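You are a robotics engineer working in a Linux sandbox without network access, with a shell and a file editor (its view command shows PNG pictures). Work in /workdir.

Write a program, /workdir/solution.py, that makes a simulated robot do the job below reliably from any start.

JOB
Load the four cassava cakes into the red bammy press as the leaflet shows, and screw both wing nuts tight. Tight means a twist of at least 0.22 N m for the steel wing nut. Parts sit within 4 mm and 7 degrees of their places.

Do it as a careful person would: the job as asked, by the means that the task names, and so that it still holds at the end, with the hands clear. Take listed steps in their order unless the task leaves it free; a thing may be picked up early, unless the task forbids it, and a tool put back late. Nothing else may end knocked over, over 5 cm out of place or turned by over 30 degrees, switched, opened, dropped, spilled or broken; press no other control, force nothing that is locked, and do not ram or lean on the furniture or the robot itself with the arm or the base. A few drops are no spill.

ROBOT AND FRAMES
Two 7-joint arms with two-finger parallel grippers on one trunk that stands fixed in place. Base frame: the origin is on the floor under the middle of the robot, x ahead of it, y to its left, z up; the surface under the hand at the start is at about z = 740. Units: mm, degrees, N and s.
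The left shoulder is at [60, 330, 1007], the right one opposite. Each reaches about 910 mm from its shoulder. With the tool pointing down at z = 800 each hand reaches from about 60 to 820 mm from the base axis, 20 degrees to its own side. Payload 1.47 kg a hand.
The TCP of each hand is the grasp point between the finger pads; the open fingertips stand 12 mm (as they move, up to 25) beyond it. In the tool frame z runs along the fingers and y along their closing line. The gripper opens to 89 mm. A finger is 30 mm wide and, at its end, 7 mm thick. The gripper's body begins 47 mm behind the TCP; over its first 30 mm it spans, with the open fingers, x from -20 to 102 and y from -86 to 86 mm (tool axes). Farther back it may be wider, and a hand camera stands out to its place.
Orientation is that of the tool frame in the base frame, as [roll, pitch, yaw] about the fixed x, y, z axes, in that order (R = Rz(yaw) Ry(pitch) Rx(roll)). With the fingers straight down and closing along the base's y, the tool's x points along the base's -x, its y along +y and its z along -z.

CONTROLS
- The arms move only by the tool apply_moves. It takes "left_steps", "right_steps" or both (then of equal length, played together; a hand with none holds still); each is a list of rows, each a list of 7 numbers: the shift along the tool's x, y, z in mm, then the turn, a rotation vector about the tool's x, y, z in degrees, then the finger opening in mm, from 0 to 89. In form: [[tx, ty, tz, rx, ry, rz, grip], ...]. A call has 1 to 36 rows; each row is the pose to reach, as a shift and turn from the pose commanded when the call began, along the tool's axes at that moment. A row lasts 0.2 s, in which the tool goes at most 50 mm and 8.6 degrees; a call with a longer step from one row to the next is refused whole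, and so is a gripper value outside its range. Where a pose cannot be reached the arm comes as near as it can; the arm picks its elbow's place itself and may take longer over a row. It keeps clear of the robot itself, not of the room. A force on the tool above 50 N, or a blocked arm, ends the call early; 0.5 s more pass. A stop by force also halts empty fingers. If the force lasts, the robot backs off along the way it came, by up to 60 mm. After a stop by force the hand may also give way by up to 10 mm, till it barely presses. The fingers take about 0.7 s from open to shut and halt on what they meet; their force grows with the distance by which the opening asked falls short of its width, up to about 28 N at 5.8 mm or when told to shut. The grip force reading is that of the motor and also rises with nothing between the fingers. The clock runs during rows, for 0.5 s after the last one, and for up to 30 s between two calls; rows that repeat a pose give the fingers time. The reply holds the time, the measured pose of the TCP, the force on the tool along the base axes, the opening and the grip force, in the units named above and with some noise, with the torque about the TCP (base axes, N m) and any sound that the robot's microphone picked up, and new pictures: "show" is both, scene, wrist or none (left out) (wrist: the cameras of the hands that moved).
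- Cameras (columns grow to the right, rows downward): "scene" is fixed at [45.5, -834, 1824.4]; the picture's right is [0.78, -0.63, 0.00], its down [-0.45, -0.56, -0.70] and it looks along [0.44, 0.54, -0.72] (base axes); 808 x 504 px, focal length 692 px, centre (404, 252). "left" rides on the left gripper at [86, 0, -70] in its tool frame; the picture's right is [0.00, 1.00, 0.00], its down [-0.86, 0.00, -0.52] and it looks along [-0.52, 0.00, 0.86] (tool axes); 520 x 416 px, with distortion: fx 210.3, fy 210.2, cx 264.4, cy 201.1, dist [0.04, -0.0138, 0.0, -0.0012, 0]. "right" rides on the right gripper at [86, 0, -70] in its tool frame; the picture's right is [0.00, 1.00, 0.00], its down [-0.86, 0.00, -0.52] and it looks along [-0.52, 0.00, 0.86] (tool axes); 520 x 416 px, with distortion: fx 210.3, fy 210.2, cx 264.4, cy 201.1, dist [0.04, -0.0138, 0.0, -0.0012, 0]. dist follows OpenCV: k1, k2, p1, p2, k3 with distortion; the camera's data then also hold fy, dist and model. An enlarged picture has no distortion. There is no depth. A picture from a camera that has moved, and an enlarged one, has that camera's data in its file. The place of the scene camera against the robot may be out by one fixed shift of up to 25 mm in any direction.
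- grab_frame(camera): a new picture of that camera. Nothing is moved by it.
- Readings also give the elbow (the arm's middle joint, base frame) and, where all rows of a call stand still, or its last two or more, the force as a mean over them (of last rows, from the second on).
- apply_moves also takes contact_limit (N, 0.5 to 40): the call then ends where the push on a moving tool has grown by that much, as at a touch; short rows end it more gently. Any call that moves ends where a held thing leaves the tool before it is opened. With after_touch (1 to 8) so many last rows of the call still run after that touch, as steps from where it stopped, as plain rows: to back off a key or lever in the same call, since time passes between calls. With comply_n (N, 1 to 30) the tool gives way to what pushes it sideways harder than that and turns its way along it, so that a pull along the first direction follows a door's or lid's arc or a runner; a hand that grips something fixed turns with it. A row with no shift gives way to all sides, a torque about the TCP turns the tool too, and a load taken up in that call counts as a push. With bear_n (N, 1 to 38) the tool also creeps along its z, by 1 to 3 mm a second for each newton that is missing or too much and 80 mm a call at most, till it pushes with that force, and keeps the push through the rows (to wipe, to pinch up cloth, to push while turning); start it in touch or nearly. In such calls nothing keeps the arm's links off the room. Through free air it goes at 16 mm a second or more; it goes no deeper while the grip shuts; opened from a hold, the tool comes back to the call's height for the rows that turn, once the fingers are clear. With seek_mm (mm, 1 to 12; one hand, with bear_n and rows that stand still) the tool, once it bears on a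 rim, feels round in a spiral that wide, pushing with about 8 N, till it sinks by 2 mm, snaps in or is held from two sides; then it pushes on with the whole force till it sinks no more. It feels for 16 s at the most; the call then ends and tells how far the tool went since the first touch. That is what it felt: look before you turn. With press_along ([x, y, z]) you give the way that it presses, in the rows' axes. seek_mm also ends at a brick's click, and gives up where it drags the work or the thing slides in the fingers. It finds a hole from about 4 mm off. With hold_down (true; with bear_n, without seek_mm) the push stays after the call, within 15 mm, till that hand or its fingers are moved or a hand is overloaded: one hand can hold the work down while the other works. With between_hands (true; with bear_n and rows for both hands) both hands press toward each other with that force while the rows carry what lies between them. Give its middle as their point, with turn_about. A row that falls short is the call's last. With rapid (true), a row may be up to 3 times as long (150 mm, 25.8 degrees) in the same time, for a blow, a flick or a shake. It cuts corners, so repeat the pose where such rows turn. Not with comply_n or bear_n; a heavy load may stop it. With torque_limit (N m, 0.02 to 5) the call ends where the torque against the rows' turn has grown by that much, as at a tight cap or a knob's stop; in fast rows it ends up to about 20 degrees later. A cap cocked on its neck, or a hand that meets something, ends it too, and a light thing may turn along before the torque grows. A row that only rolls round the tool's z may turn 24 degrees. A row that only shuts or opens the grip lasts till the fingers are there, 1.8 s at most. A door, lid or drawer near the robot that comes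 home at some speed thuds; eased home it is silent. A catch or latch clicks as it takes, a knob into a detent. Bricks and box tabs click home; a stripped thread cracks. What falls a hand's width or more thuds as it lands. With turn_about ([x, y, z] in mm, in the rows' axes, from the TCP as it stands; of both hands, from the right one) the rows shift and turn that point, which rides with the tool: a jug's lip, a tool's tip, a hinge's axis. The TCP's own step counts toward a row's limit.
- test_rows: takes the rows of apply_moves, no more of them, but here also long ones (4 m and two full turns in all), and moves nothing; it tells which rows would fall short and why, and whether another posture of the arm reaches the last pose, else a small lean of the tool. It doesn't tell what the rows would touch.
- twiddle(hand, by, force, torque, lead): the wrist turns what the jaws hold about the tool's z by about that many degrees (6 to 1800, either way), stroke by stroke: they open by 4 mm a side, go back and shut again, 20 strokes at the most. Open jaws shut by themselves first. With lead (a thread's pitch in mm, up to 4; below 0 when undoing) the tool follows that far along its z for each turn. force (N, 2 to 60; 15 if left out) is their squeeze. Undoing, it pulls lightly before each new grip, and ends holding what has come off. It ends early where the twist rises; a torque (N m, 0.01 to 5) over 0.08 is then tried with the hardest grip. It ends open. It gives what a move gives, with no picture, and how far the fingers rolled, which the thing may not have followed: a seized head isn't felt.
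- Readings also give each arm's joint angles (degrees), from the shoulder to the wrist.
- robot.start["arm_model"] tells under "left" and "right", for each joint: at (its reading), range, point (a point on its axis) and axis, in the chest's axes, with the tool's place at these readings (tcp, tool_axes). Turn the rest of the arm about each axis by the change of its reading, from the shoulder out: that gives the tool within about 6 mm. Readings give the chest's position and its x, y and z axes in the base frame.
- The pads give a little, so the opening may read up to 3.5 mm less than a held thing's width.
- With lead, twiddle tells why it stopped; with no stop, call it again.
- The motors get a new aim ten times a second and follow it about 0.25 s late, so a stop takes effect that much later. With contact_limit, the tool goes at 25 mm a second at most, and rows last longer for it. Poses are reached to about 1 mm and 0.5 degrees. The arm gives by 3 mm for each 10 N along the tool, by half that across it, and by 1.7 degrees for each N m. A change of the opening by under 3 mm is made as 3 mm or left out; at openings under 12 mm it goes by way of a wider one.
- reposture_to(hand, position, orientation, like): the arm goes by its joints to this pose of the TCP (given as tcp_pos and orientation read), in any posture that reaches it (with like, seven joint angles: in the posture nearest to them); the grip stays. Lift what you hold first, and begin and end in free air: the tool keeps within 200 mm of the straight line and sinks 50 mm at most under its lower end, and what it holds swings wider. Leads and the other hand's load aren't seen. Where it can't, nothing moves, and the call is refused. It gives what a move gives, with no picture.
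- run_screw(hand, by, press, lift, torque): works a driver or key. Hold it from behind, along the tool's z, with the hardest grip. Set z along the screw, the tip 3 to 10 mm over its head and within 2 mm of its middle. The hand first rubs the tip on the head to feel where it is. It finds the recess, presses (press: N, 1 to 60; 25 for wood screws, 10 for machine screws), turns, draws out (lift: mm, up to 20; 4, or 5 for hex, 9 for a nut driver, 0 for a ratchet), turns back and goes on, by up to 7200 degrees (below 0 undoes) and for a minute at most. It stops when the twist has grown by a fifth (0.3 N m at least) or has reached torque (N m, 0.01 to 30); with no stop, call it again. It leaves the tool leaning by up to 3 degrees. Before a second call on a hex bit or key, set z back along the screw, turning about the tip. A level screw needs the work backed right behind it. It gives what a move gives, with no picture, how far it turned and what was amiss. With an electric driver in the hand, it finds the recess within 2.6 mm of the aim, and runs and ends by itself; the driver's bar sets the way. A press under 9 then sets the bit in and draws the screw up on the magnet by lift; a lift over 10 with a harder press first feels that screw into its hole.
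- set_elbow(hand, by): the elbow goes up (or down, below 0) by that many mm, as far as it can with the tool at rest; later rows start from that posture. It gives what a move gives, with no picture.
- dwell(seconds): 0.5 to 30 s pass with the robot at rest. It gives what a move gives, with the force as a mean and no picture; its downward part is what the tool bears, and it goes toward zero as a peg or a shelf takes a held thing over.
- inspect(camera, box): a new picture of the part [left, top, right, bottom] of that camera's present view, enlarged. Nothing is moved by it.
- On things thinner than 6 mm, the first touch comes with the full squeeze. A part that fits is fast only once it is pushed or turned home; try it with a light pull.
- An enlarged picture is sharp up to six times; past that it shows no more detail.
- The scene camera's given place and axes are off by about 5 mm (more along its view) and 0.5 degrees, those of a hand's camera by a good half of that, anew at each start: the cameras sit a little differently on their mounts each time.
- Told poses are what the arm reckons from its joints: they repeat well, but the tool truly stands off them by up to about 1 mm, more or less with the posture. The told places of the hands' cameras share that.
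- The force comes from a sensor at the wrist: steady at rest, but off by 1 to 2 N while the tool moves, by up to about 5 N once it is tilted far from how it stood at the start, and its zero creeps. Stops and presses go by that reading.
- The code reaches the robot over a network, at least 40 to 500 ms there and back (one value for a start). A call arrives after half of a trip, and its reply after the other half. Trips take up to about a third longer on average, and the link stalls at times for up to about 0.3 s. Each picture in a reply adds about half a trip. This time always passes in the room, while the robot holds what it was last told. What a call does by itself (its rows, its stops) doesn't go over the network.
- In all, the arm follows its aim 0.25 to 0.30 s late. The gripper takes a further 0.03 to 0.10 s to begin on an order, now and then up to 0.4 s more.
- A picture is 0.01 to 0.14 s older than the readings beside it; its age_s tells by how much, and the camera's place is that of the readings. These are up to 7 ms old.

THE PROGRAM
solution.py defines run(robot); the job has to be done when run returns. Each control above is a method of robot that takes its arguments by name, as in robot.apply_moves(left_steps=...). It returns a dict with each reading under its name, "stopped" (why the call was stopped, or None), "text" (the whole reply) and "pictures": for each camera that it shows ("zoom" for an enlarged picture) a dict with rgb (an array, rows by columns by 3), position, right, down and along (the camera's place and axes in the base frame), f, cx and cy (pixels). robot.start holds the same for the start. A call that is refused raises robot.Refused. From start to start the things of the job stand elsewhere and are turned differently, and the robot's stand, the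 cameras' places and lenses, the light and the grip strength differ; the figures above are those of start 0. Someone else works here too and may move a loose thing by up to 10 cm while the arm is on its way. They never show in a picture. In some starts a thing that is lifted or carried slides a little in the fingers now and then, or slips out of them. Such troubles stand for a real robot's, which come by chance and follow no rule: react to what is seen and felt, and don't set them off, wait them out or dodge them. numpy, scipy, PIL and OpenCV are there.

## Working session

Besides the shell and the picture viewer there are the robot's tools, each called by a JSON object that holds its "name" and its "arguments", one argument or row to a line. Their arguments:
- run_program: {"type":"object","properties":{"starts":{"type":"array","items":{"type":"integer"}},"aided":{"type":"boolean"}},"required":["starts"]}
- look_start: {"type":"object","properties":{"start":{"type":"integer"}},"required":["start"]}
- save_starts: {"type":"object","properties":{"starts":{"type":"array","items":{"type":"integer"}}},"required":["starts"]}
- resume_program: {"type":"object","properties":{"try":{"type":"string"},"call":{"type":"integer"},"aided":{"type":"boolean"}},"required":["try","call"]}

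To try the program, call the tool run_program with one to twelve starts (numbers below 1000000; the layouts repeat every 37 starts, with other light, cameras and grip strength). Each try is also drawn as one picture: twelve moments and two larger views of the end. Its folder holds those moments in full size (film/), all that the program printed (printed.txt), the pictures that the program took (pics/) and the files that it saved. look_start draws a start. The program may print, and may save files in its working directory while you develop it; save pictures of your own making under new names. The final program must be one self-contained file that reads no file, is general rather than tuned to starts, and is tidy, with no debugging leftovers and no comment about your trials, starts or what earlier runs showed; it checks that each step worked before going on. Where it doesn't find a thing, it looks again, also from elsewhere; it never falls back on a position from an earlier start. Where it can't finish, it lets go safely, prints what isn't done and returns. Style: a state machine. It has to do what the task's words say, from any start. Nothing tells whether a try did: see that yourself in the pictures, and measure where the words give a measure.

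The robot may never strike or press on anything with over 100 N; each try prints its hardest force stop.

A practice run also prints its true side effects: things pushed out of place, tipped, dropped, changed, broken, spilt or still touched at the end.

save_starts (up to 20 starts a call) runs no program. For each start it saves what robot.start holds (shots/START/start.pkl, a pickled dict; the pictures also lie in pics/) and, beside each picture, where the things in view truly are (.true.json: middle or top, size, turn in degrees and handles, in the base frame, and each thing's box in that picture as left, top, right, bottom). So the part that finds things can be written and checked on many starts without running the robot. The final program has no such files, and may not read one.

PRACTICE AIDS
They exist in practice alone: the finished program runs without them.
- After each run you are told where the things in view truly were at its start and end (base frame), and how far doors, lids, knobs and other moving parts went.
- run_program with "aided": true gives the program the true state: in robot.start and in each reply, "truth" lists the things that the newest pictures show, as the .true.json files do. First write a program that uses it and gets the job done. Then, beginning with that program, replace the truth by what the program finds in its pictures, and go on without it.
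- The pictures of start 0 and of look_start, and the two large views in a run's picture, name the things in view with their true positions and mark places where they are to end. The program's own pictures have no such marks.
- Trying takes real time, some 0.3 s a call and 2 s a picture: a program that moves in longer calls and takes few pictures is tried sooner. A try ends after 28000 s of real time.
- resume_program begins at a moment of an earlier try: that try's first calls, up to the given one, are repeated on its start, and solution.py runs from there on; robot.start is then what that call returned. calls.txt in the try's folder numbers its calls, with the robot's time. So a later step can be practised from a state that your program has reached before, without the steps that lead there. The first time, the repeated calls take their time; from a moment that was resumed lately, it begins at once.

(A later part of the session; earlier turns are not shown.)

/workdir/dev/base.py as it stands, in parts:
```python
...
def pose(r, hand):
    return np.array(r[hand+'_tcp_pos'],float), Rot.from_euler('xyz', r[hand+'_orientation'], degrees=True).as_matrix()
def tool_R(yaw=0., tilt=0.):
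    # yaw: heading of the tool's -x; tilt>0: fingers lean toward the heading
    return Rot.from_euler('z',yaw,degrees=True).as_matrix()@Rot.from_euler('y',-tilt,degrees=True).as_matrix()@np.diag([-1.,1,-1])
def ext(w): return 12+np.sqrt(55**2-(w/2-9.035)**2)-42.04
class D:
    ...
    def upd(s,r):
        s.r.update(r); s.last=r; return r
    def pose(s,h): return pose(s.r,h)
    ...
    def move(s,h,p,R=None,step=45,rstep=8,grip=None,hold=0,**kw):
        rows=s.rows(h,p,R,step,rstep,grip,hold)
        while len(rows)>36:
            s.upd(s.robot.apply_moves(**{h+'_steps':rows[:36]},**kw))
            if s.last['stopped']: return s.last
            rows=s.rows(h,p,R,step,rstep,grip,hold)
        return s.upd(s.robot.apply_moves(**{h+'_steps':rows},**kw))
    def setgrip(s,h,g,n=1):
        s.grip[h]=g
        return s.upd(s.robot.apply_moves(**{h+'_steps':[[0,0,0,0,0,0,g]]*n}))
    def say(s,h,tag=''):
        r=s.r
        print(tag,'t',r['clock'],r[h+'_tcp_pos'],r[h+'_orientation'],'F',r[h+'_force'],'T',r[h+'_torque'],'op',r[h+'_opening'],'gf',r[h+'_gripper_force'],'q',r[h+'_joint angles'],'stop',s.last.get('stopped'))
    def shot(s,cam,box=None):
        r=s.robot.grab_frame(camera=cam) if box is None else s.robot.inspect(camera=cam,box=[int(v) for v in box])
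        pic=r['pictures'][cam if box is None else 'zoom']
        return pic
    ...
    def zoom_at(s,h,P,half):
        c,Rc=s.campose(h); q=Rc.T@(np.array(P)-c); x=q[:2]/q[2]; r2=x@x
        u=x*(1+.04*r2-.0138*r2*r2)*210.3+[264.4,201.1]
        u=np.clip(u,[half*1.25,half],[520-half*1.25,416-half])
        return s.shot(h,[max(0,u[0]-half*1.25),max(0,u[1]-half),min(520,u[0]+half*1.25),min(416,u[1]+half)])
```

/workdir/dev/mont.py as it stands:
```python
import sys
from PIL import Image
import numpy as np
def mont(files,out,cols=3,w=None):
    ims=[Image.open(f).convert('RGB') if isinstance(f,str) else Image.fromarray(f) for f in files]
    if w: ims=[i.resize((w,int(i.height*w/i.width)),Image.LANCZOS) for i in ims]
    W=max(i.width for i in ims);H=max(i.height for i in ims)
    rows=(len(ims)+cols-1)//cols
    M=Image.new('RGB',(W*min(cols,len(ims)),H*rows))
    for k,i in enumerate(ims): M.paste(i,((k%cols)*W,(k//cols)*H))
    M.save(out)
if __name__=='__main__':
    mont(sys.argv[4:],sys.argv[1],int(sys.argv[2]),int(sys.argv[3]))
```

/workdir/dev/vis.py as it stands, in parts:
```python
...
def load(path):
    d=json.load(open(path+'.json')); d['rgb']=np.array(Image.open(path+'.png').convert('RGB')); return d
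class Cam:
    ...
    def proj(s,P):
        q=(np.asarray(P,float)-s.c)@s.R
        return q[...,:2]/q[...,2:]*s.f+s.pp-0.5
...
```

View /workdir/view/a.png

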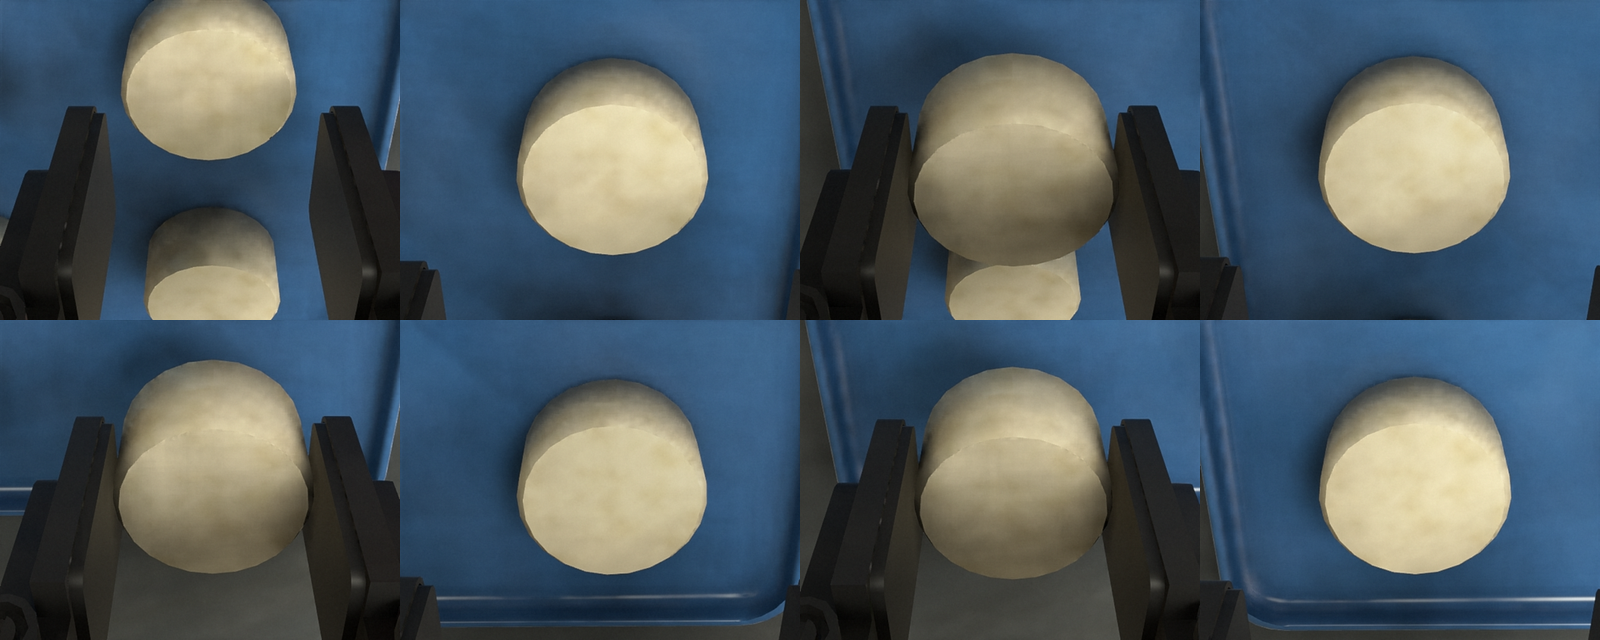

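```bash
cd /workdir
cat > solution.py <<'EOF'
import sys,os,time
sys.path.insert(0,'/workdir/dev')
from base import *
def run(robot):
    d=D(robot); h='right'
    def fine(p,R,n=4):
        for i in range(n):
            d.move(h,p,R,hold=1); q,Q=d.pose(h); e=q-p; a=Rot.from_matrix(Q@R.T).as_rotvec(degrees=True)
            print('  fine',np.round(e,1),np.round(a,2))
            if np.abs(e).max()<.25: break
    R=tool_R(-170)
    d.move(h,[600,-300,950],tool_R(-85)); d.move(h,[650,-351,920],R)
    d.move(h,[739.7,-351,900],R,grip=56); fine(np.array([739.6,-351,790]),R); d.zoom_at(h,[740,-351,752],45)
    fine(np.array([739.6,-351,773]),R)
    d.setgrip(h,0,3); d.say(h,'grip')
    d.move(h,[739.6,-351,920],R); d.zoom_at(h,[740,-351,900],45)
    S=np.array([592.94,-141.07-153,850]); R=tool_R(-30)
    d.move(h,[S[0],S[1],920],tool_R(-100)); d.move(h,[S[0],S[1],900],R)
    fine(np.array([S[0],S[1],889]),R); d.zoom_at(h,S,45); d.shot('scene',[540,290,620,340])
    d.move(h,[S[0],S[1],875],R,step=1,contact_limit=4); d.say(h,'touch'); d.zoom_at(h,S,45)
    d.setgrip(h,56,3); d.say(h,'open'); d.zoom_at(h,S,45)
    d.upd(robot.dwell(seconds=2)); d.zoom_at(h,S,45)
    r=d.upd(robot.twiddle(hand=h,by=360,lead=1.25)); print(r['text']); d.zoom_at(h,S,45)
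    r=d.upd(robot.twiddle(hand=h,by=720,lead=1.25)); print(r['text']); d.zoom_at(h,S,45)
    print([t for t in d.shot(h) and d.r['truth'] if 'nut' in t['name']])
EOF
```

```text
(no output)
```

{"name": "run_program", "arguments": {
  "starts": [11],
  "aided": true
}}

```text
start 11: the program ran to its end; ended at 116 s after 34 calls; force stops 0; side effects: none; picture: runs/007_start11/film.png
truly, at the start (base frame, mm): press ring middle [431.0, 262.0, 758.0], turned 8.0 degrees; cassava cake middle [558.0, -381.0, 755.0], turned -114.0 degrees; wooden plunger middle [799.0, 136.0, 760.0], turned 165.0 degrees; press ring middle [591.0, 166.0, 758.0], turned 109.0 degrees; cassava cake middle [526.0, -454.0, 755.0], turned -114.0 degrees; wooden plunger middle [685.0, -72.0, 760.0], turned -90.0 degrees; press ring middle [372.0, 52.0, 758.0], turned -40.0 degrees; cassava cake middle [632.0, -413.0, 755.0], turned -114.0 degrees; wooden plunger middle [681.0, -204.0, 760.0], turned -52.0 degrees; press ring middle [707.0, 74.0, 758.0], turned -95.0 degrees; cassava cake middle [599.0, -486.0, 755.0], turned -114.0 degrees; wooden plunger middle [663.0, -262.0, 760.0], turned -70.0 degrees; press bar middle [388.0, -177.0, 749.0], turned -59.0 degrees; steel wing nut middle [514.0, -105.0, 749.0], turned -6.0 degrees; steel wing nut middle [740.0, -351.0, 751.0], turned -80.0 degrees; blue enamel tray middle [579.0, -433.0, 746.0], turned -114.0 degrees
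truly, at the end (base frame, mm): press ring middle [431.0, 262.0, 758.0], turned 8.0 degrees; cassava cake middle [558.0, -381.0, 755.0], turned -114.0 degrees; wooden plunger middle [799.0, 136.0, 760.0], turned 165.0 degrees; press ring middle [591.0, 166.0, 758.0], turned 109.0 degrees; cassava cake middle [526.0, -454.0, 755.0], turned -114.0 degrees; wooden plunger middle [685.0, -72.0, 760.0], turned -90.0 degrees; press ring middle [372.0, 52.0, 758.0], turned -40.0 degrees; cassava cake middle [632.0, -413.0, 755.0], turned -114.0 degrees; wooden plunger middle [681.0, -204.0, 760.0], turned -52.0 degrees; press ring middle [707.0, 74.0, 758.0], turned -95.0 degrees; cassava cake middle [599.0, -486.0, 755.0], turned -114.0 degrees; wooden plunger middle [663.0, -262.0, 760.0], turned -70.0 degrees; press bar middle [388.0, -177.0, 749.0], turned -59.0 degrees; steel wing nut middle [514.0, -105.0, 749.0], turned -6.0 degrees; steel wing nut middle [593.0, -294.0, 854.0], turned 59.0 degrees; blue enamel tray middle [579.0, -433.0, 746.0], turned -114.0 degrees
fine [ 0.4 -0.   0.1] [-0.17  0.1  -0.2 ]
  fine [0.4 0.1 0.1] [-0.17  0.1  -0.2 ]
  fine [-0.8  0.2 -0.1] [ 0.21 -0.24  0.3 ]
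touch t 37.9 [592.6, -294.1, 880.1] [179.7, 0.1, 150.3] F [0.9, -0.6, -0.5] T [0.03, 0.04, 0.01] op 40.0 gf 27.4 q [38.7, 21.5, -38.6, 109.4, 16.6, 54.4, -158.0] stop stopped in row 10 (right hand): the force on the tool changed by as much as was asked; the commanded pose now lies on the row's line, as far along as the tool got
open t 40.0 [592.6, -294.1, 880.1] [179.7, 0.1, 150.4] F [0.0, 0.0, 0.0] T [0.03, 0.01, 0.01] op 55.6 gf 0.1 q [38.7, 21.5, -38.6, 109.4, 16.6, 54.3, -158.0] stop None
clock: 63.4
left_tcp_pos: [425.3, 182.6, 1041.7]
left_orientation: [-180.0, 0.0, 180.0]
left_force: [-0.2, -0.1, -0.1]
left_mean force: [-0.15, -0.06, -0.09]
left_torque: [0.01, -0.03, 0.0]
left_opening: 88.8
left_gripper_force: 0.1
left_joint angles: [72.7, -23.5, -42.3, 121.0, -16.0, 77.3, -143.6]
left_elbow: [70.1, 418.0, 1291.1]
right_tcp_pos: [593.1, -294.1, 879.0]
right_orientation: [-179.9, 0.3, -30.0]
right_force: [0.0, 0.4, 0.0]
right_mean force: [-0.04, 0.26, -0.22]
right_torque: [-0.05, 0.01, 0.0]
right_opening: 58.8
right_gripper_force: 0.1
right_joint angles: [46.9, 25.3, -48.5, 108.5, 22.8, 56.5, 18.1]
right_elbow: [196.1, -243.2, 1256.9]
chest position: [0.1, -0.1, 1007.1]
chest axes: [[1.0, 0.0, 0.0], [0.0, 1.0, 0.0], [0.0, 0.0, 1.0]]
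fingers rolled: 360.0
strokes: 3
clock: 114.7
left_tcp_pos: [425.3, 182.6, 1041.7]
left_orientation: [-180.0, 0.0, 180.0]
left_force: [-0.2, -0.3, -0.2]
left_mean force: [-0.22, -0.2, -0.13]
left_torque: [0.04, -0.03, 0.0]
left_opening: 88.8
left_gripper_force: 0.1
left_joint angles: [72.6, -23.5, -42.3, 121.1, -16.0, 77.3, -143.6]
left_elbow: [68.9, 417.9, 1291.1]
right_tcp_pos: [592.9, -294.0, 877.8]
right_orientation: [179.9, 0.6, -30.5]
right_force: [0.2, 0.0, 0.3]
right_mean force: [0.17, -0.12, 0.16]
right_torque: [0.02, 0.03, 0.01]
right_opening: 58.8
right_gripper_force: 0.0
right_joint angles: [25.2, 19.4, -23.5, 108.9, 9.7, 54.1, 27.6]
right_elbow: [198.1, -288.0, 1267.1]
chest position: [0.1, -0.1, 1007.1]
chest axes: [[1.0, 0.0, 0.0], [0.0, 1.0, 0.0], [0.0, 0.0, 1.0]]
fingers rolled: 720.0
strokes: 6
[{'name': 'steel wing nut', 'centre': [514.0, -105.0, 749.0], 'size': [40.0, 18.0, 23.0], 'yaw': -6.0, 'tilt': 90, 'foot_top_z': [740.0, 758.0]}, {'name': 'steel wing nut', 'centre': [593.0, -294.0, 854.0], 'size': [40.0, 18.0, 23.0], 'yaw': 59.0, 'tilt': 0, 'foot_top_z': [843.0, 866.0]}]
```

```bash
cd /workdir/runs/007_start11; head -14 printed.txt | cut -c1-200; cd pics; python3 ../../../dev/mont.py /workdir/view/a.png 3 480 $(ls *zoom.png)
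```

```text
  fine [ 0.4 -0.5 -1.3] [0.1  0.02 0.4 ]
  fine [-0.4  0.3  0.6] [-0.  -0.  -0.1]
  fine [-0.3  0.3  0.5] [-0.  -0.  -0.1]
  fine [ 0.4 -0.7 -0.6] [-0.  -0.  -0.1]
  fine [-0.1  0.4 -0.2] [-0.  -0.  -0.1]
  fine [0.  0.5 0. ] [-0.  -0.  -0.1]
  fine [-0.1 -0.4  0.4] [-0.  -0.   0.4]
  fine [0.6 0.1 0.4] [-0.  -0.  -0.1]
grip t 20.2 [740.2, -350.8, 773.5] [180.0, 0.0, 9.9] F [-0.2, -0.1, 0.6] T [0.04, -0.02, 0.01] op 40.0 gf 28.3 q [22.9, 64.9, -45.7, 63.4, 44.4, 67.9, -30.6] stop None
  fine [-0.7 -0.7 -0.1] [ 0.04 -0.14  0.2 ]
  fine [ 0.4 -0.   0.1] [-0.17  0.1  -0.2 ]
  fine [0.4 0.1 0.1] [-0.17  0.1  -0.2 ]
  fine [-0.8  0.2 -0.1] [ 0.21 -0.24  0.3 ]
touch t 37.9 [592.6, -294.1, 880.1] [179.7, 0.1, 150.3] F [0.9, -0.6, -0.5] T [0.03, 0.04, 0.01] op 40.0 gf 27.4 q [38.7, 21.5, -38.6, 109.4, 16.6, 54.4, -158.0] stop stopped in row 10 (right hand): t
```

View /workdir/view/a.png

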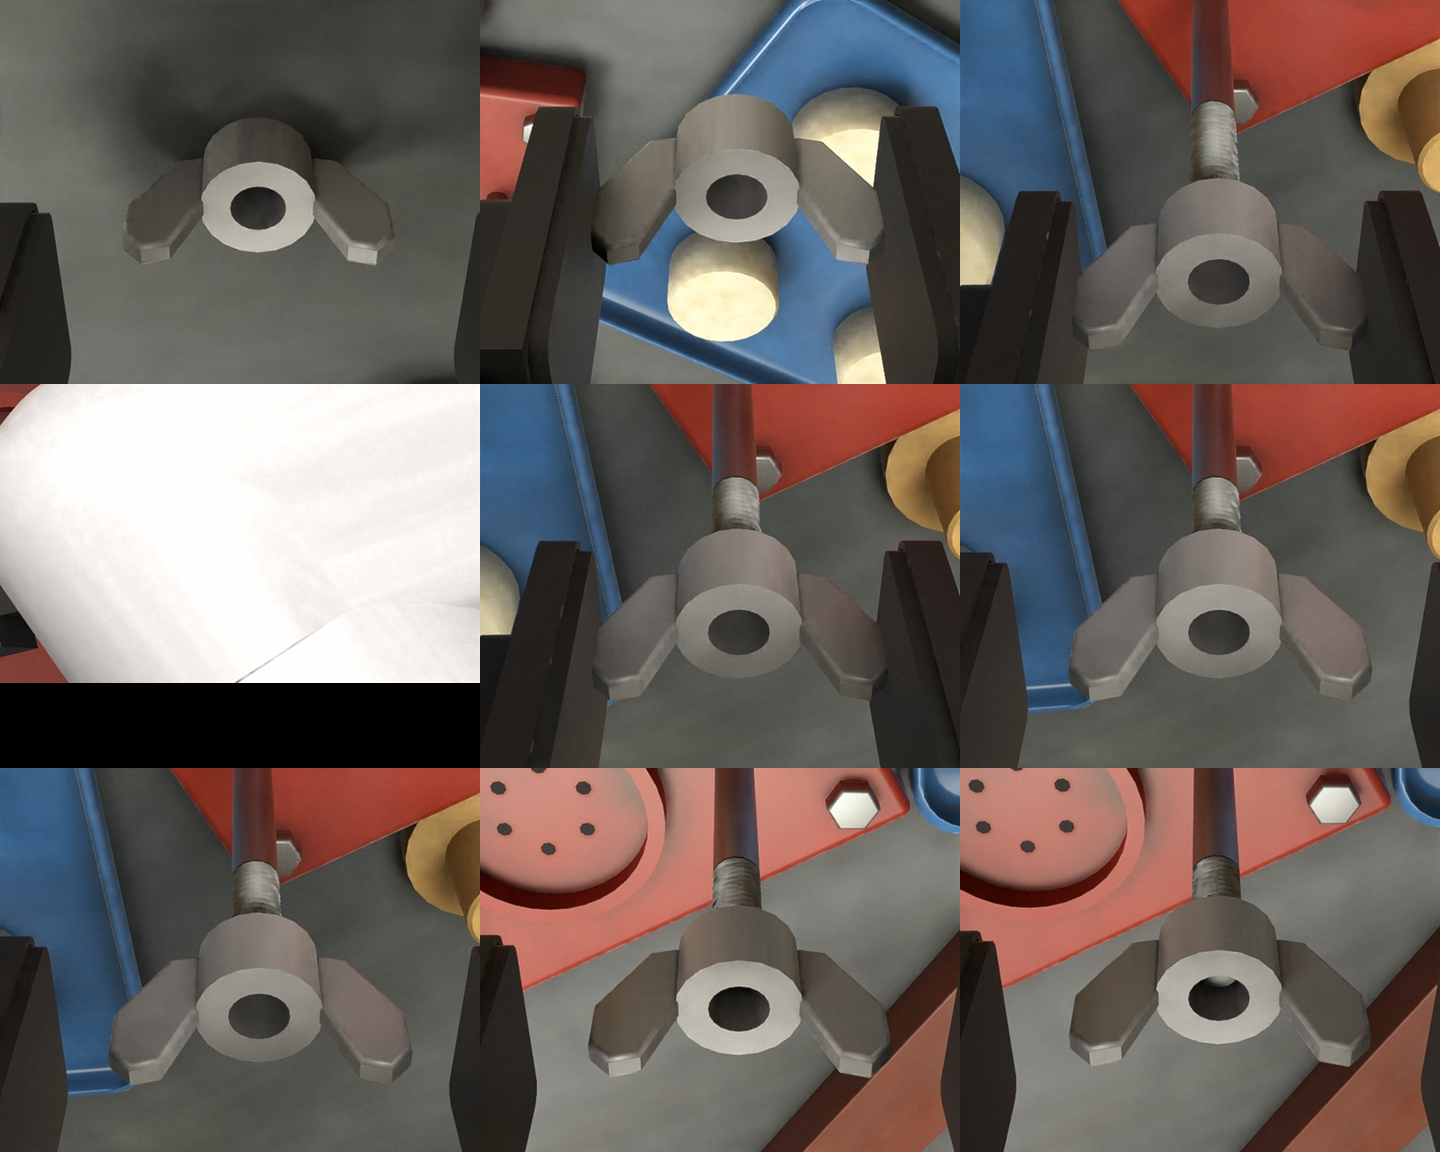

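```bash
cd /workdir
cat > solution.py <<'EOF'
import sys,os,time
sys.path.insert(0,'/workdir/dev')
from base import *
def run(robot):
    d=D(robot); t0=time.time()
    SH={'left':np.array([60,330]),'right':np.array([60,-330])}
    def go(h,p,psi,tilt=0):
        sg=1 if h=='left' else -1
        p0,R0=d.pose(h); b0=np.degrees(np.arctan2(*(p0[:2]-SH[h])[::-1])); y0=np.degrees(np.arctan2(-R0[0,1],R0[1,1]))
        nat=b0+sg*(d.r[h+'_joint angles'][6]+180); y0+=360*round((nat-y0)/360)
        y1=np.degrees(np.arctan2(*(np.array(p[:2])-SH[h])[::-1]))+sg*psi
        n=int(abs(y1-y0)//150)+1
        for k in range(1,n+1): d.move(h,p0+(np.array(p)-p0)*k/n,tool_R(y0+(y1-y0)*k/n,tilt*k/n),hold=1 if k==n else 0)
        d.say(h)
    seen={}
    def tiles(h):
        for box in ([10,15,270,223],[250,15,510,223]):
            r=robot.inspect(camera=h,box=box)
            for t in r.get('truth',[]): seen[t['name']+str(t['centre'])]=t
    go('right',[300,-560,1080],60)
    go('left',[470,180,1090],20); tiles('left')
    go('left',[640,170,1070],20); tiles('left')
    go('left',[300,560,1080],60)
    go('right',[480,-130,1090],20); tiles('right')
    go('right',[650,-210,1070],20); tiles('right')
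    go('right',[560,-480,1090],20); tiles('right')
    r=robot.grab_frame(camera='scene')
    for t in r.get('truth',[]): seen[t['name']+str(t['centre'])]=t
    pickle.dump(list(seen.values()),open('truth.pkl','wb'))
    if abs(robot.start['left_tcp_pos'][0]-377.4)<.3:
        go('right',[450,-100,950],110)
        go('left',[450,330,1100],0+10)
        d.move('left',[450,260,1080],tool_R(0))
        d.move('left',[450,200,1080],Rot.from_euler('x',-80,degrees=True).as_matrix()@tool_R(0))
        d.move('right',[450,-100,950],tool_R(0))
        d.say('right'); d.say('left')
        d.shot('left',[0,0,520,416])
    print(time.time()-t0)
EOF
```

```text
(no output)
```

{"name": "run_program", "arguments": {
  "starts": [0,3],
  "aided": true
}}

```text
start 0: the program ran to its end; ended at 34 s after 24 calls; force stops 0; side effects: none; picture: runs/008_start0/film.png
truly, at the start (base frame, mm): press ring middle [602.0, 244.0, 758.0], turned 135.0 degrees; cassava cake middle [616.0, -384.0, 755.0], turned -90.0 degrees; wooden plunger middle [659.0, 132.0, 760.0], turned -44.0 degrees; press ring middle [437.0, 197.0, 758.0], turned -73.0 degrees; cassava cake middle [616.0, -464.0, 755.0], turned -90.0 degrees; wooden plunger middle [722.0, -33.0, 760.0], turned -78.0 degrees; press ring middle [707.0, 251.0, 758.0], turned 71.0 degrees; cassava cake middle [696.0, -384.0, 755.0], turned -90.0 degrees; wooden plunger middle [711.0, -121.0, 760.0], turned -113.0 degrees; press ring middle [498.0, 281.0, 758.0], turned -44.0 degrees; cassava cake middle [696.0, -464.0, 755.0], turned -90.0 degrees; wooden plunger middle [673.0, -193.0, 760.0], turned -79.0 degrees; press bar middle [467.0, -141.0, 749.0], turned -91.0 degrees; steel wing nut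 middle [728.0, 122.0, 751.0], turned -105.0 degrees; steel wing nut middle [708.0, -256.0, 751.0], turned -90.0 degrees
truly, at the end (base frame, mm): press ring middle [602.0, 244.0, 758.0], turned 135.0 degrees; cassava cake middle [616.0, -384.0, 755.0], turned -90.0 degrees; wooden plunger middle [659.0, 132.0, 760.0], turned -44.0 degrees; press ring middle [437.0, 197.0, 758.0], turned -73.0 degrees; cassava cake middle [616.0, -464.0, 755.0], turned -90.0 degrees; wooden plunger middle [722.0, -33.0, 760.0], turned -78.0 degrees; press ring middle [707.0, 251.0, 758.0], turned 71.0 degrees; cassava cake middle [696.0, -384.0, 755.0], turned -90.0 degrees; wooden plunger middle [711.0, -121.0, 760.0], turned -113.0 degrees; press ring middle [498.0, 281.0, 758.0], turned -44.0 degrees; cassava cake middle [696.0, -464.0, 755.0], turned -90.0 degrees; wooden plunger middle [673.0, -193.0, 760.0], turned -79.0 degrees; press bar middle [467.0, -141.0, 749.0], turned -91.0 degrees; steel wing nut middle [728.0, 122.0, 751.0], turned -105.0 degrees; steel wing nut middle [708.0, -256.0, 751.0], turned -90.0 degrees; blue enamel tray middle [656.0, -424.0, 746.0], turned -90.0 degrees
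 t 3.5 [299.2, -560.0, 1080.6] [-179.8, -0.1, 76.2] F [-0.5, 0.7, -0.2] T [-0.09, -0.08, -0.02] op 88.9 gf 0.1 q [-5.2, -33.2, -28.1, 124.2, -14.9, 86.1, -104.4] stop None
 t 5.2 [470.2, 180.1, 1089.8] [180.0, -0.1, -179.9] F [0.0, 0.3, 0.3] T [-0.04, 0.01, -0.01] op 88.9 gf 0.0 q [100.9, -25.7, -64.7, 104.4, -23.0, 87.5, -140.2] stop None
 t 7.6 [639.7, 169.6, 1070.2] [-179.9, -0.1, -175.8] F [0.4, 0.5, 0.3] T [-0.06, 0.04, -0.01] op 88.9 gf 0.1 q [160.6, -41.0, -115.5, 60.8, -36.4, 97.1, -142.6] stop None
 t 11.9 [299.0, 559.1, 1079.5] [-179.7, 0.0, -76.1] F [0.3, 0.0, -0.1] T [0.01, 0.03, 0.0] op 88.9 gf 0.0 q [93.1, 35.2, -149.3, 124.8, 17.4, 86.4, -138.2] stop None
 t 15.8 [481.4, -129.5, 1089.0] [-179.6, 0.0, -174.7] F [-0.1, -0.3, 0.3] T [0.04, -0.03, -0.01] op 88.9 gf 0.1 q [34.4, -2.1, -8.6, 99.3, -0.7, 83.0, -159.4] stop None
 t 18.4 [649.0, -211.0, 1069.9] [179.7, -0.1, 171.6] F [0.4, 0.4, 0.3] T [-0.07, 0.04, -0.01] op 88.9 gf 0.0 q [20.6, 28.1, -14.3, 63.0, 7.0, 89.7, -163.8] stop None
 t 21.5 [559.9, -479.3, 1090.3] [-179.9, 0.1, 143.3] F [0.0, 0.0, 0.3] T [0.0, 0.0, -0.01] op 88.9 gf 0.0 q [5.2, 9.9, -24.7, 85.6, 4.0, 85.4, -162.7] stop None
 t 25.6 [451.0, -99.3, 950.2] [179.9, 0.2, 100.7] F [0.0, 0.4, 0.1] T [-0.05, -0.01, 0.0] op 88.9 gf 0.1 q [27.4, -1.9, 3.2, 122.0, -0.1, 59.9, -70.1] stop None
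 t 28.9 [451.7, 330.5, 1100.1] [180.0, -0.4, -169.9] F [0.1, 0.5, -0.2] T [-0.07, 0.02, 0.0] op 88.9 gf 0.0 q [156.6, 17.3, -160.7, 111.6, 5.7, 85.2, -175.3] stop None
 t 34.0 [449.9, -100.1, 949.7] [179.7, 0.1, 179.9] F [-0.2, 0.2, 0.1] T [-0.04, -0.06, -0.01] op 88.9 gf 0.1 q [28.0, -2.3, 2.4, 122.5, 0.3, 59.5, -149.6] stop None
 t 34.0 [449.1, 254.2, 1080.7] [-174.7, 0.2, -179.2] F [0.0, 0.1, 0.2] T [-0.02, 0.0, 0.01] op 88.9 gf 0.0 q [175.5, 17.2, -169.5, 115.9, 8.5, 80.4, -175.0] stop None
26.948331356048584

start 3: the program ran to its end; ended at 19 s after 18 calls; force stops 0; side effects: none; picture: runs/008_start3/film.png
truly, at the start (base frame, mm): press ring middle [480.0, 267.0, 758.0], turned 132.0 degrees; cassava cake middle [550.0, -336.0, 755.0], turned -84.0 degrees; wooden plunger middle [676.0, 87.0, 760.0], turned -75.0 degrees; press ring middle [563.0, 172.0, 758.0], turned -3.0 degrees; cassava cake middle [558.0, -416.0, 755.0], turned -84.0 degrees; wooden plunger middle [723.0, -27.0, 760.0], turned -61.0 degrees; press ring middle [605.0, 254.0, 758.0], turned 123.0 degrees; cassava cake middle [630.0, -328.0, 755.0], turned -84.0 degrees; wooden plunger middle [675.0, -95.0, 760.0], turned -78.0 degrees; press ring middle [764.0, 204.0, 758.0], turned -33.0 degrees; cassava cake middle [638.0, -408.0, 755.0], turned -84.0 degrees; wooden plunger middle [679.0, -198.0, 760.0], turned -78.0 degrees; press bar middle [473.0, 5.0, 749.0], turned -72.0 degrees; steel wing nut middle [826.0, 305.0, 749.0], turned -84.0 degrees; steel wing nut middle [737.0, -274.0, 751.0], turned -75.0 degrees
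truly, at the end (base frame, mm): press ring middle [480.0, 267.0, 758.0], turned 132.0 degrees; cassava cake middle [550.0, -336.0, 755.0], turned -84.0 degrees; wooden plunger middle [676.0, 87.0, 760.0], turned -75.0 degrees; press ring middle [563.0, 172.0, 758.0], turned -3.0 degrees; cassava cake middle [558.0, -416.0, 755.0], turned -84.0 degrees; wooden plunger middle [723.0, -27.0, 760.0], turned -61.0 degrees; press ring middle [605.0, 254.0, 758.0], turned 123.0 degrees; cassava cake middle [630.0, -328.0, 755.0], turned -84.0 degrees; wooden plunger middle [675.0, -95.0, 760.0], turned -78.0 degrees; press ring middle [764.0, 204.0, 758.0], turned -33.0 degrees; cassava cake middle [638.0, -408.0, 755.0], turned -84.0 degrees; wooden plunger middle [679.0, -198.0, 760.0], turned -78.0 degrees; press bar middle [473.0, 5.0, 749.0], turned -72.0 degrees; steel wing nut middle [826.0, 305.0, 749.0], turned -84.0 degrees; steel wing nut middle [737.0, -274.0, 751.0], turned -75.0 degrees; blue enamel tray middle [594.0, -372.0, 746.0], turned -84.0 degrees
 t 3.4 [299.6, -560.5, 1079.8] [179.8, -0.1, 76.2] F [0.4, 0.2, 0.0] T [-0.02, 0.07, 0.0] op 88.7 gf 0.1 q [-1.2, -34.7, -30.8, 124.4, -16.8, 86.3, -102.4] stop None
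 t 5.0 [470.2, 179.7, 1090.3] [180.0, 0.0, 180.0] F [-0.1, -0.2, 0.5] T [0.02, -0.01, -0.01] op 88.7 gf 0.0 q [57.7, -9.8, -34.0, 105.3, -5.5, 82.9, -155.2] stop None
 t 6.8 [640.2, 169.8, 1069.4] [180.0, -0.1, -175.7] F [-0.2, -0.4, 0.0] T [0.05, -0.02, -0.01] op 88.7 gf 0.1 q [37.8, 31.6, -36.4, 62.1, 18.2, 91.5, -169.6] stop None
 t 10.5 [298.1, 559.6, 1080.2] [-179.9, 0.0, -76.2] F [-0.2, 0.4, 0.2] T [-0.07, -0.02, -0.01] op 88.7 gf 0.2 q [17.2, -43.3, -40.7, 123.7, -26.6, 91.5, -91.8] stop None
 t 14.1 [480.8, -129.5, 1088.5] [-179.9, -0.1, -174.6] F [-0.2, 0.4, -0.2] T [-0.05, -0.02, -0.01] op 88.7 gf 0.0 q [38.6, -2.3, -12.7, 99.5, -0.5, 82.9, -159.5] stop None
 t 16.3 [650.0, -211.1, 1070.6] [179.8, 0.1, 171.7] F [0.3, 0.1, 0.0] T [-0.01, 0.05, 0.0] op 88.7 gf 0.2 q [23.0, 28.5, -18.3, 62.8, 8.7, 89.8, -164.8] stop None
 t 18.7 [558.9, -479.6, 1090.8] [-179.8, 0.0, 143.0] F [0.2, 0.2, -0.2] T [-0.01, 0.03, 0.0] op 88.7 gf 0.1 q [8.5, 10.0, -28.5, 85.7, 4.6, 85.5, -162.9] stop None
17.29764986038208
```

```bash
cd /workdir; ls runs; cd runs/008_start0/pics;  python3 ../../../dev/mont.py /workdir/view/a.png 4 400 $(ls *zoom.png | head -10) $(ls *scene.png | tail -1); cp $(ls *zoom.png | tail -1) /workdir/view/b.png; ls *zoom.png | tail -1
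```

```text
002_start0
003_start11
004_start11
005_start11
006_start11
007_start11
008_start0
008_start3
029_zoom.png
```

View /workdir/view/a.png

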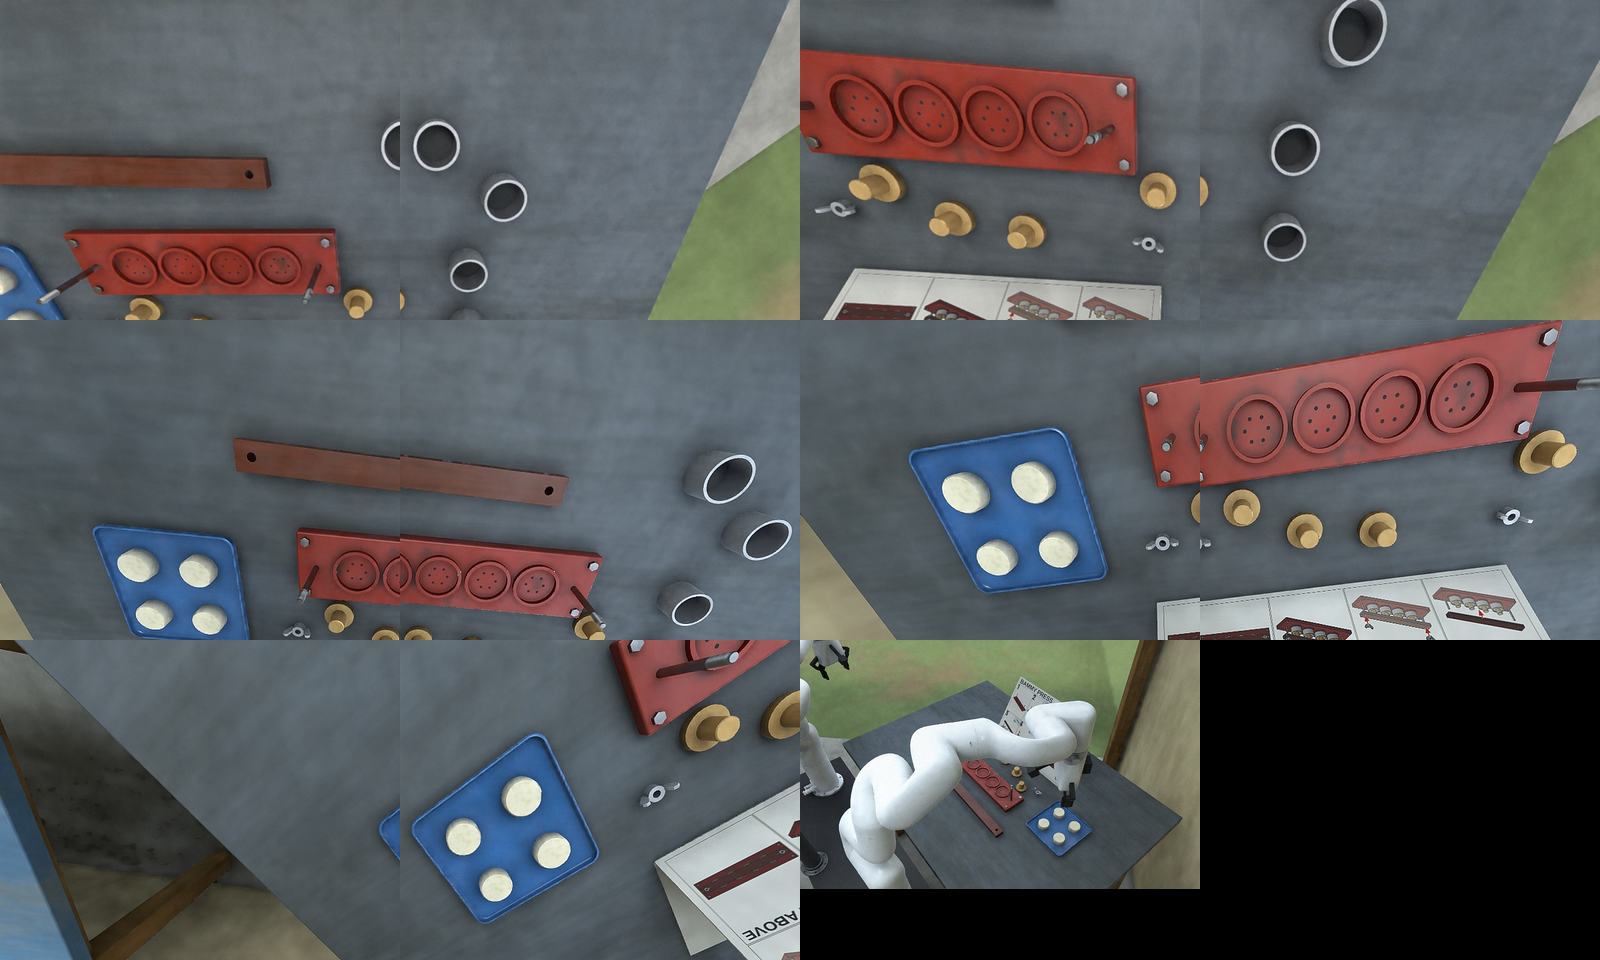

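View /workdir/view/b.png

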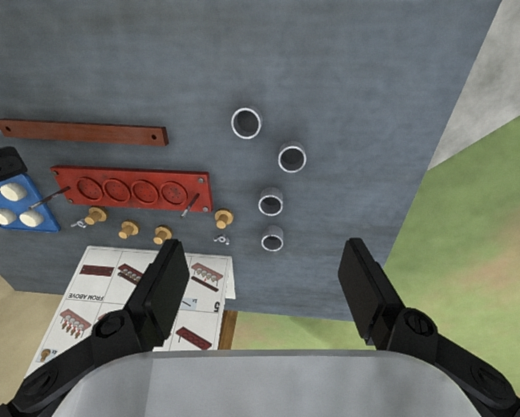

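```bash
cd /workdir; cp solution.py dev/survey_collect.py; cat > solution.py <<'EOF'
import sys,os,time
sys.path.insert(0,'/workdir/dev')
from base import *
from kin import Arm
def run(robot):
    d=D(robot); h='right'
    sc=robot.start['pictures']['scene']; P=np.array([520,-200,960.])
    v=P-sc['position']; v/=np.linalg.norm(v)
    dn=np.array([0,0,-1.]); z=dn-(dn@v)*v; z/=np.linalg.norm(z)
    out=[]
    for R,g in ((np.c_[np.cross(-v,z),-v,z],89),(np.c_[-v,np.cross(z,-v),z],89),(np.c_[-v,np.cross(z,-v),z],40),(np.c_[-v,np.cross(z,-v),z],20)):
        d.upd(robot.reposture_to(hand=h,position=list(P),orientation=list(Rot.from_matrix(R).as_euler('xyz',degrees=True)))); d.setgrip(h,g); d.say(h)
        q=np.array([sc['right'],sc['down'],sc['along']])@(P-100*z-sc['position']); u=q[:2]/q[2]*sc['f']+[404,252]
        u=np.clip(u,[200,125],[608,379])
        pic=d.shot('scene',[u[0]-200,u[1]-125,u[0]+200,u[1]+125]); out.append((pic,d.pose(h)))
    print(d.last['text'])
    pickle.dump(out,open('g.pkl','wb'))
EOF
```

```text
(no output)
```

{"name": "run_program", "arguments": {
  "starts": [2],
  "aided": true
}}

```text
start 2: the program ran to its end; ended at 13 s after 12 calls; force stops 0; side effects: none; picture: runs/009_start2/film.png
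truly, at the start (base frame, mm): press ring middle [418.0, 190.0, 758.0], turned -44.0 degrees; cassava cake middle [559.0, -435.0, 755.0], turned -118.0 degrees; wooden plunger middle [686.0, 30.0, 760.0], turned -91.0 degrees; press ring middle [502.0, 79.0, 758.0], turned -72.0 degrees; cassava cake middle [522.0, -506.0, 755.0], turned -118.0 degrees; wooden plunger middle [744.0, 118.0, 760.0], turned -21.0 degrees; press ring middle [573.0, 273.0, 758.0], turned -170.0 degrees; cassava cake middle [630.0, -473.0, 755.0], turned -118.0 degrees; wooden plunger middle [740.0, -115.0, 760.0], turned -59.0 degrees; press ring middle [681.0, 169.0, 758.0], turned 145.0 degrees; cassava cake middle [593.0, -543.0, 755.0], turned -118.0 degrees; wooden plunger middle [709.0, -286.0, 760.0], turned -95.0 degrees; press bar middle [429.0, -227.0, 749.0], turned 86.0 degrees; steel wing nut middle [759.0, 192.0, 749.0], turned -41.0 degrees; steel wing nut middle [674.0, -346.0, 751.0], turned -72.0 degrees
truly, at the end (base frame, mm): press ring middle [418.0, 190.0, 758.0], turned -44.0 degrees; cassava cake middle [559.0, -435.0, 755.0], turned -118.0 degrees; wooden plunger middle [686.0, 30.0, 760.0], turned -91.0 degrees; press ring middle [502.0, 79.0, 758.0], turned -72.0 degrees; cassava cake middle [522.0, -506.0, 755.0], turned -118.0 degrees; wooden plunger middle [744.0, 118.0, 760.0], turned -21.0 degrees; press ring middle [573.0, 273.0, 758.0], turned -170.0 degrees; cassava cake middle [630.0, -473.0, 755.0], turned -118.0 degrees; wooden plunger middle [740.0, -115.0, 760.0], turned -59.0 degrees; press ring middle [681.0, 169.0, 758.0], turned 145.0 degrees; cassava cake middle [593.0, -543.0, 755.0], turned -118.0 degrees; wooden plunger middle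 [709.0, -286.0, 760.0], turned -95.0 degrees; press bar middle [429.0, -227.0, 749.0], turned 86.0 degrees; steel wing nut middle [759.0, 192.0, 749.0], turned -41.0 degrees; steel wing nut middle [674.0, -346.0, 751.0], turned -72.0 degrees; blue enamel tray middle [576.0, -489.0, 746.0], turned -118.0 degrees
 t 5.5 [520.3, -200.4, 960.0] [145.7, 0.1, -39.0] F [-0.9, 0.7, -1.0] T [-0.15, -0.05, 0.12] op 88.8 gf 0.1 q [40.4, 29.3, -22.3, 81.7, -7.3, 100.2, 57.5] stop None
 t 8.7 [520.6, -199.9, 960.4] [-180.0, -34.2, -129.1] F [-0.9, 0.7, -1.0] T [-0.16, -0.04, 0.12] op 88.8 gf 0.1 q [63.5, 40.5, -57.8, 81.6, 9.9, 100.5, 133.9] stop None
 t 10.9 [520.6, -200.0, 960.1] [179.9, -34.2, -129.1] F [-0.9, 0.3, -1.2] T [-0.13, -0.04, 0.1] op 40.3 gf 0.0 q [63.5, 40.6, -57.8, 81.6, 9.9, 100.6, 133.9] stop None
 t 13.0 [520.5, -200.0, 960.1] [179.9, -34.2, -129.1] F [-0.8, 0.4, -1.0] T [-0.12, -0.04, 0.1] op 20.3 gf 0.0 q [63.5, 40.6, -57.8, 81.6, 9.9, 100.5, 133.9] stop None
clock: 13.0
left_tcp_pos: [421.7, 191.0, 1049.0]
left_orientation: [180.0, 0.0, 180.0]
left_force: [-0.2, 0.1, 0.0]
left_mean force: [-0.12, 0.1, 0.03]
left_torque: [-0.02, -0.03, 0.0]
left_opening: 88.8
left_gripper_force: 0.1
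left_joint angles: [31.2, -18.1, -8.7, 121.6, -2.8, 76.3, -156.4]
left_elbow: [28.9, 357.9, 1302.1]
right_tcp_pos: [520.5, -200.0, 960.1]
right_orientation: [179.9, -34.2, -129.1]
right_force: [-0.8, 0.4, -1.0]
right_mean force: [-0.87, 0.37, -1.11]
right_torque: [-0.12, -0.04, 0.1]
right_opening: 20.3
right_gripper_force: 0.0
right_joint angles: [63.5, 40.6, -57.8, 81.6, 9.9, 100.5, 133.9]
right_elbow: [194.1, -160.1, 1211.0]
right joints allow a turn about the tool's z of: [70.0, -330.0]
chest position: [0.0, -0.2, 1007.1]
chest axes: [[1.0, 0.0, 0.0], [0.0, 1.0, 0.0], [0.0, 0.0, 1.0]]
```

```bash
cd /workdir; cat > tmp_a.py <<'EOF'
import sys,pickle,glob; sys.path.insert(0,'dev')
from vis import *; from mont import mont
out=pickle.load(open(sorted(glob.glob('runs/*_start2/g.pkl'))[-1],'rb')); ims=[]
for k,(pic,(p,R)) in enumerate(out[:3]):
    c=Cam(pic); A,B=np.meshgrid(np.arange(-140,140,.4),np.arange(-300,40,.4))
    P=p+A[...,None]*R[:,0 if k==0 else 1]+B[...,None]*R[:,2]; uv=c.proj(P).astype(np.float32)
    im=cv2.remap(c.rgb,uv[...,0],uv[...,1],cv2.INTER_CUBIC); im=(255*(im/255.)**.6).astype(np.uint8)
    im[::50,::5]=(0,255,0); im[::5,::50]=(0,255,0); im[750,:]=(255,0,0); im[:,350]=(255,0,0); ims.append(im)
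mont(ims,'view/a.png',3)
EOF
python3 tmp_a.py
```

```text
(no output)
```

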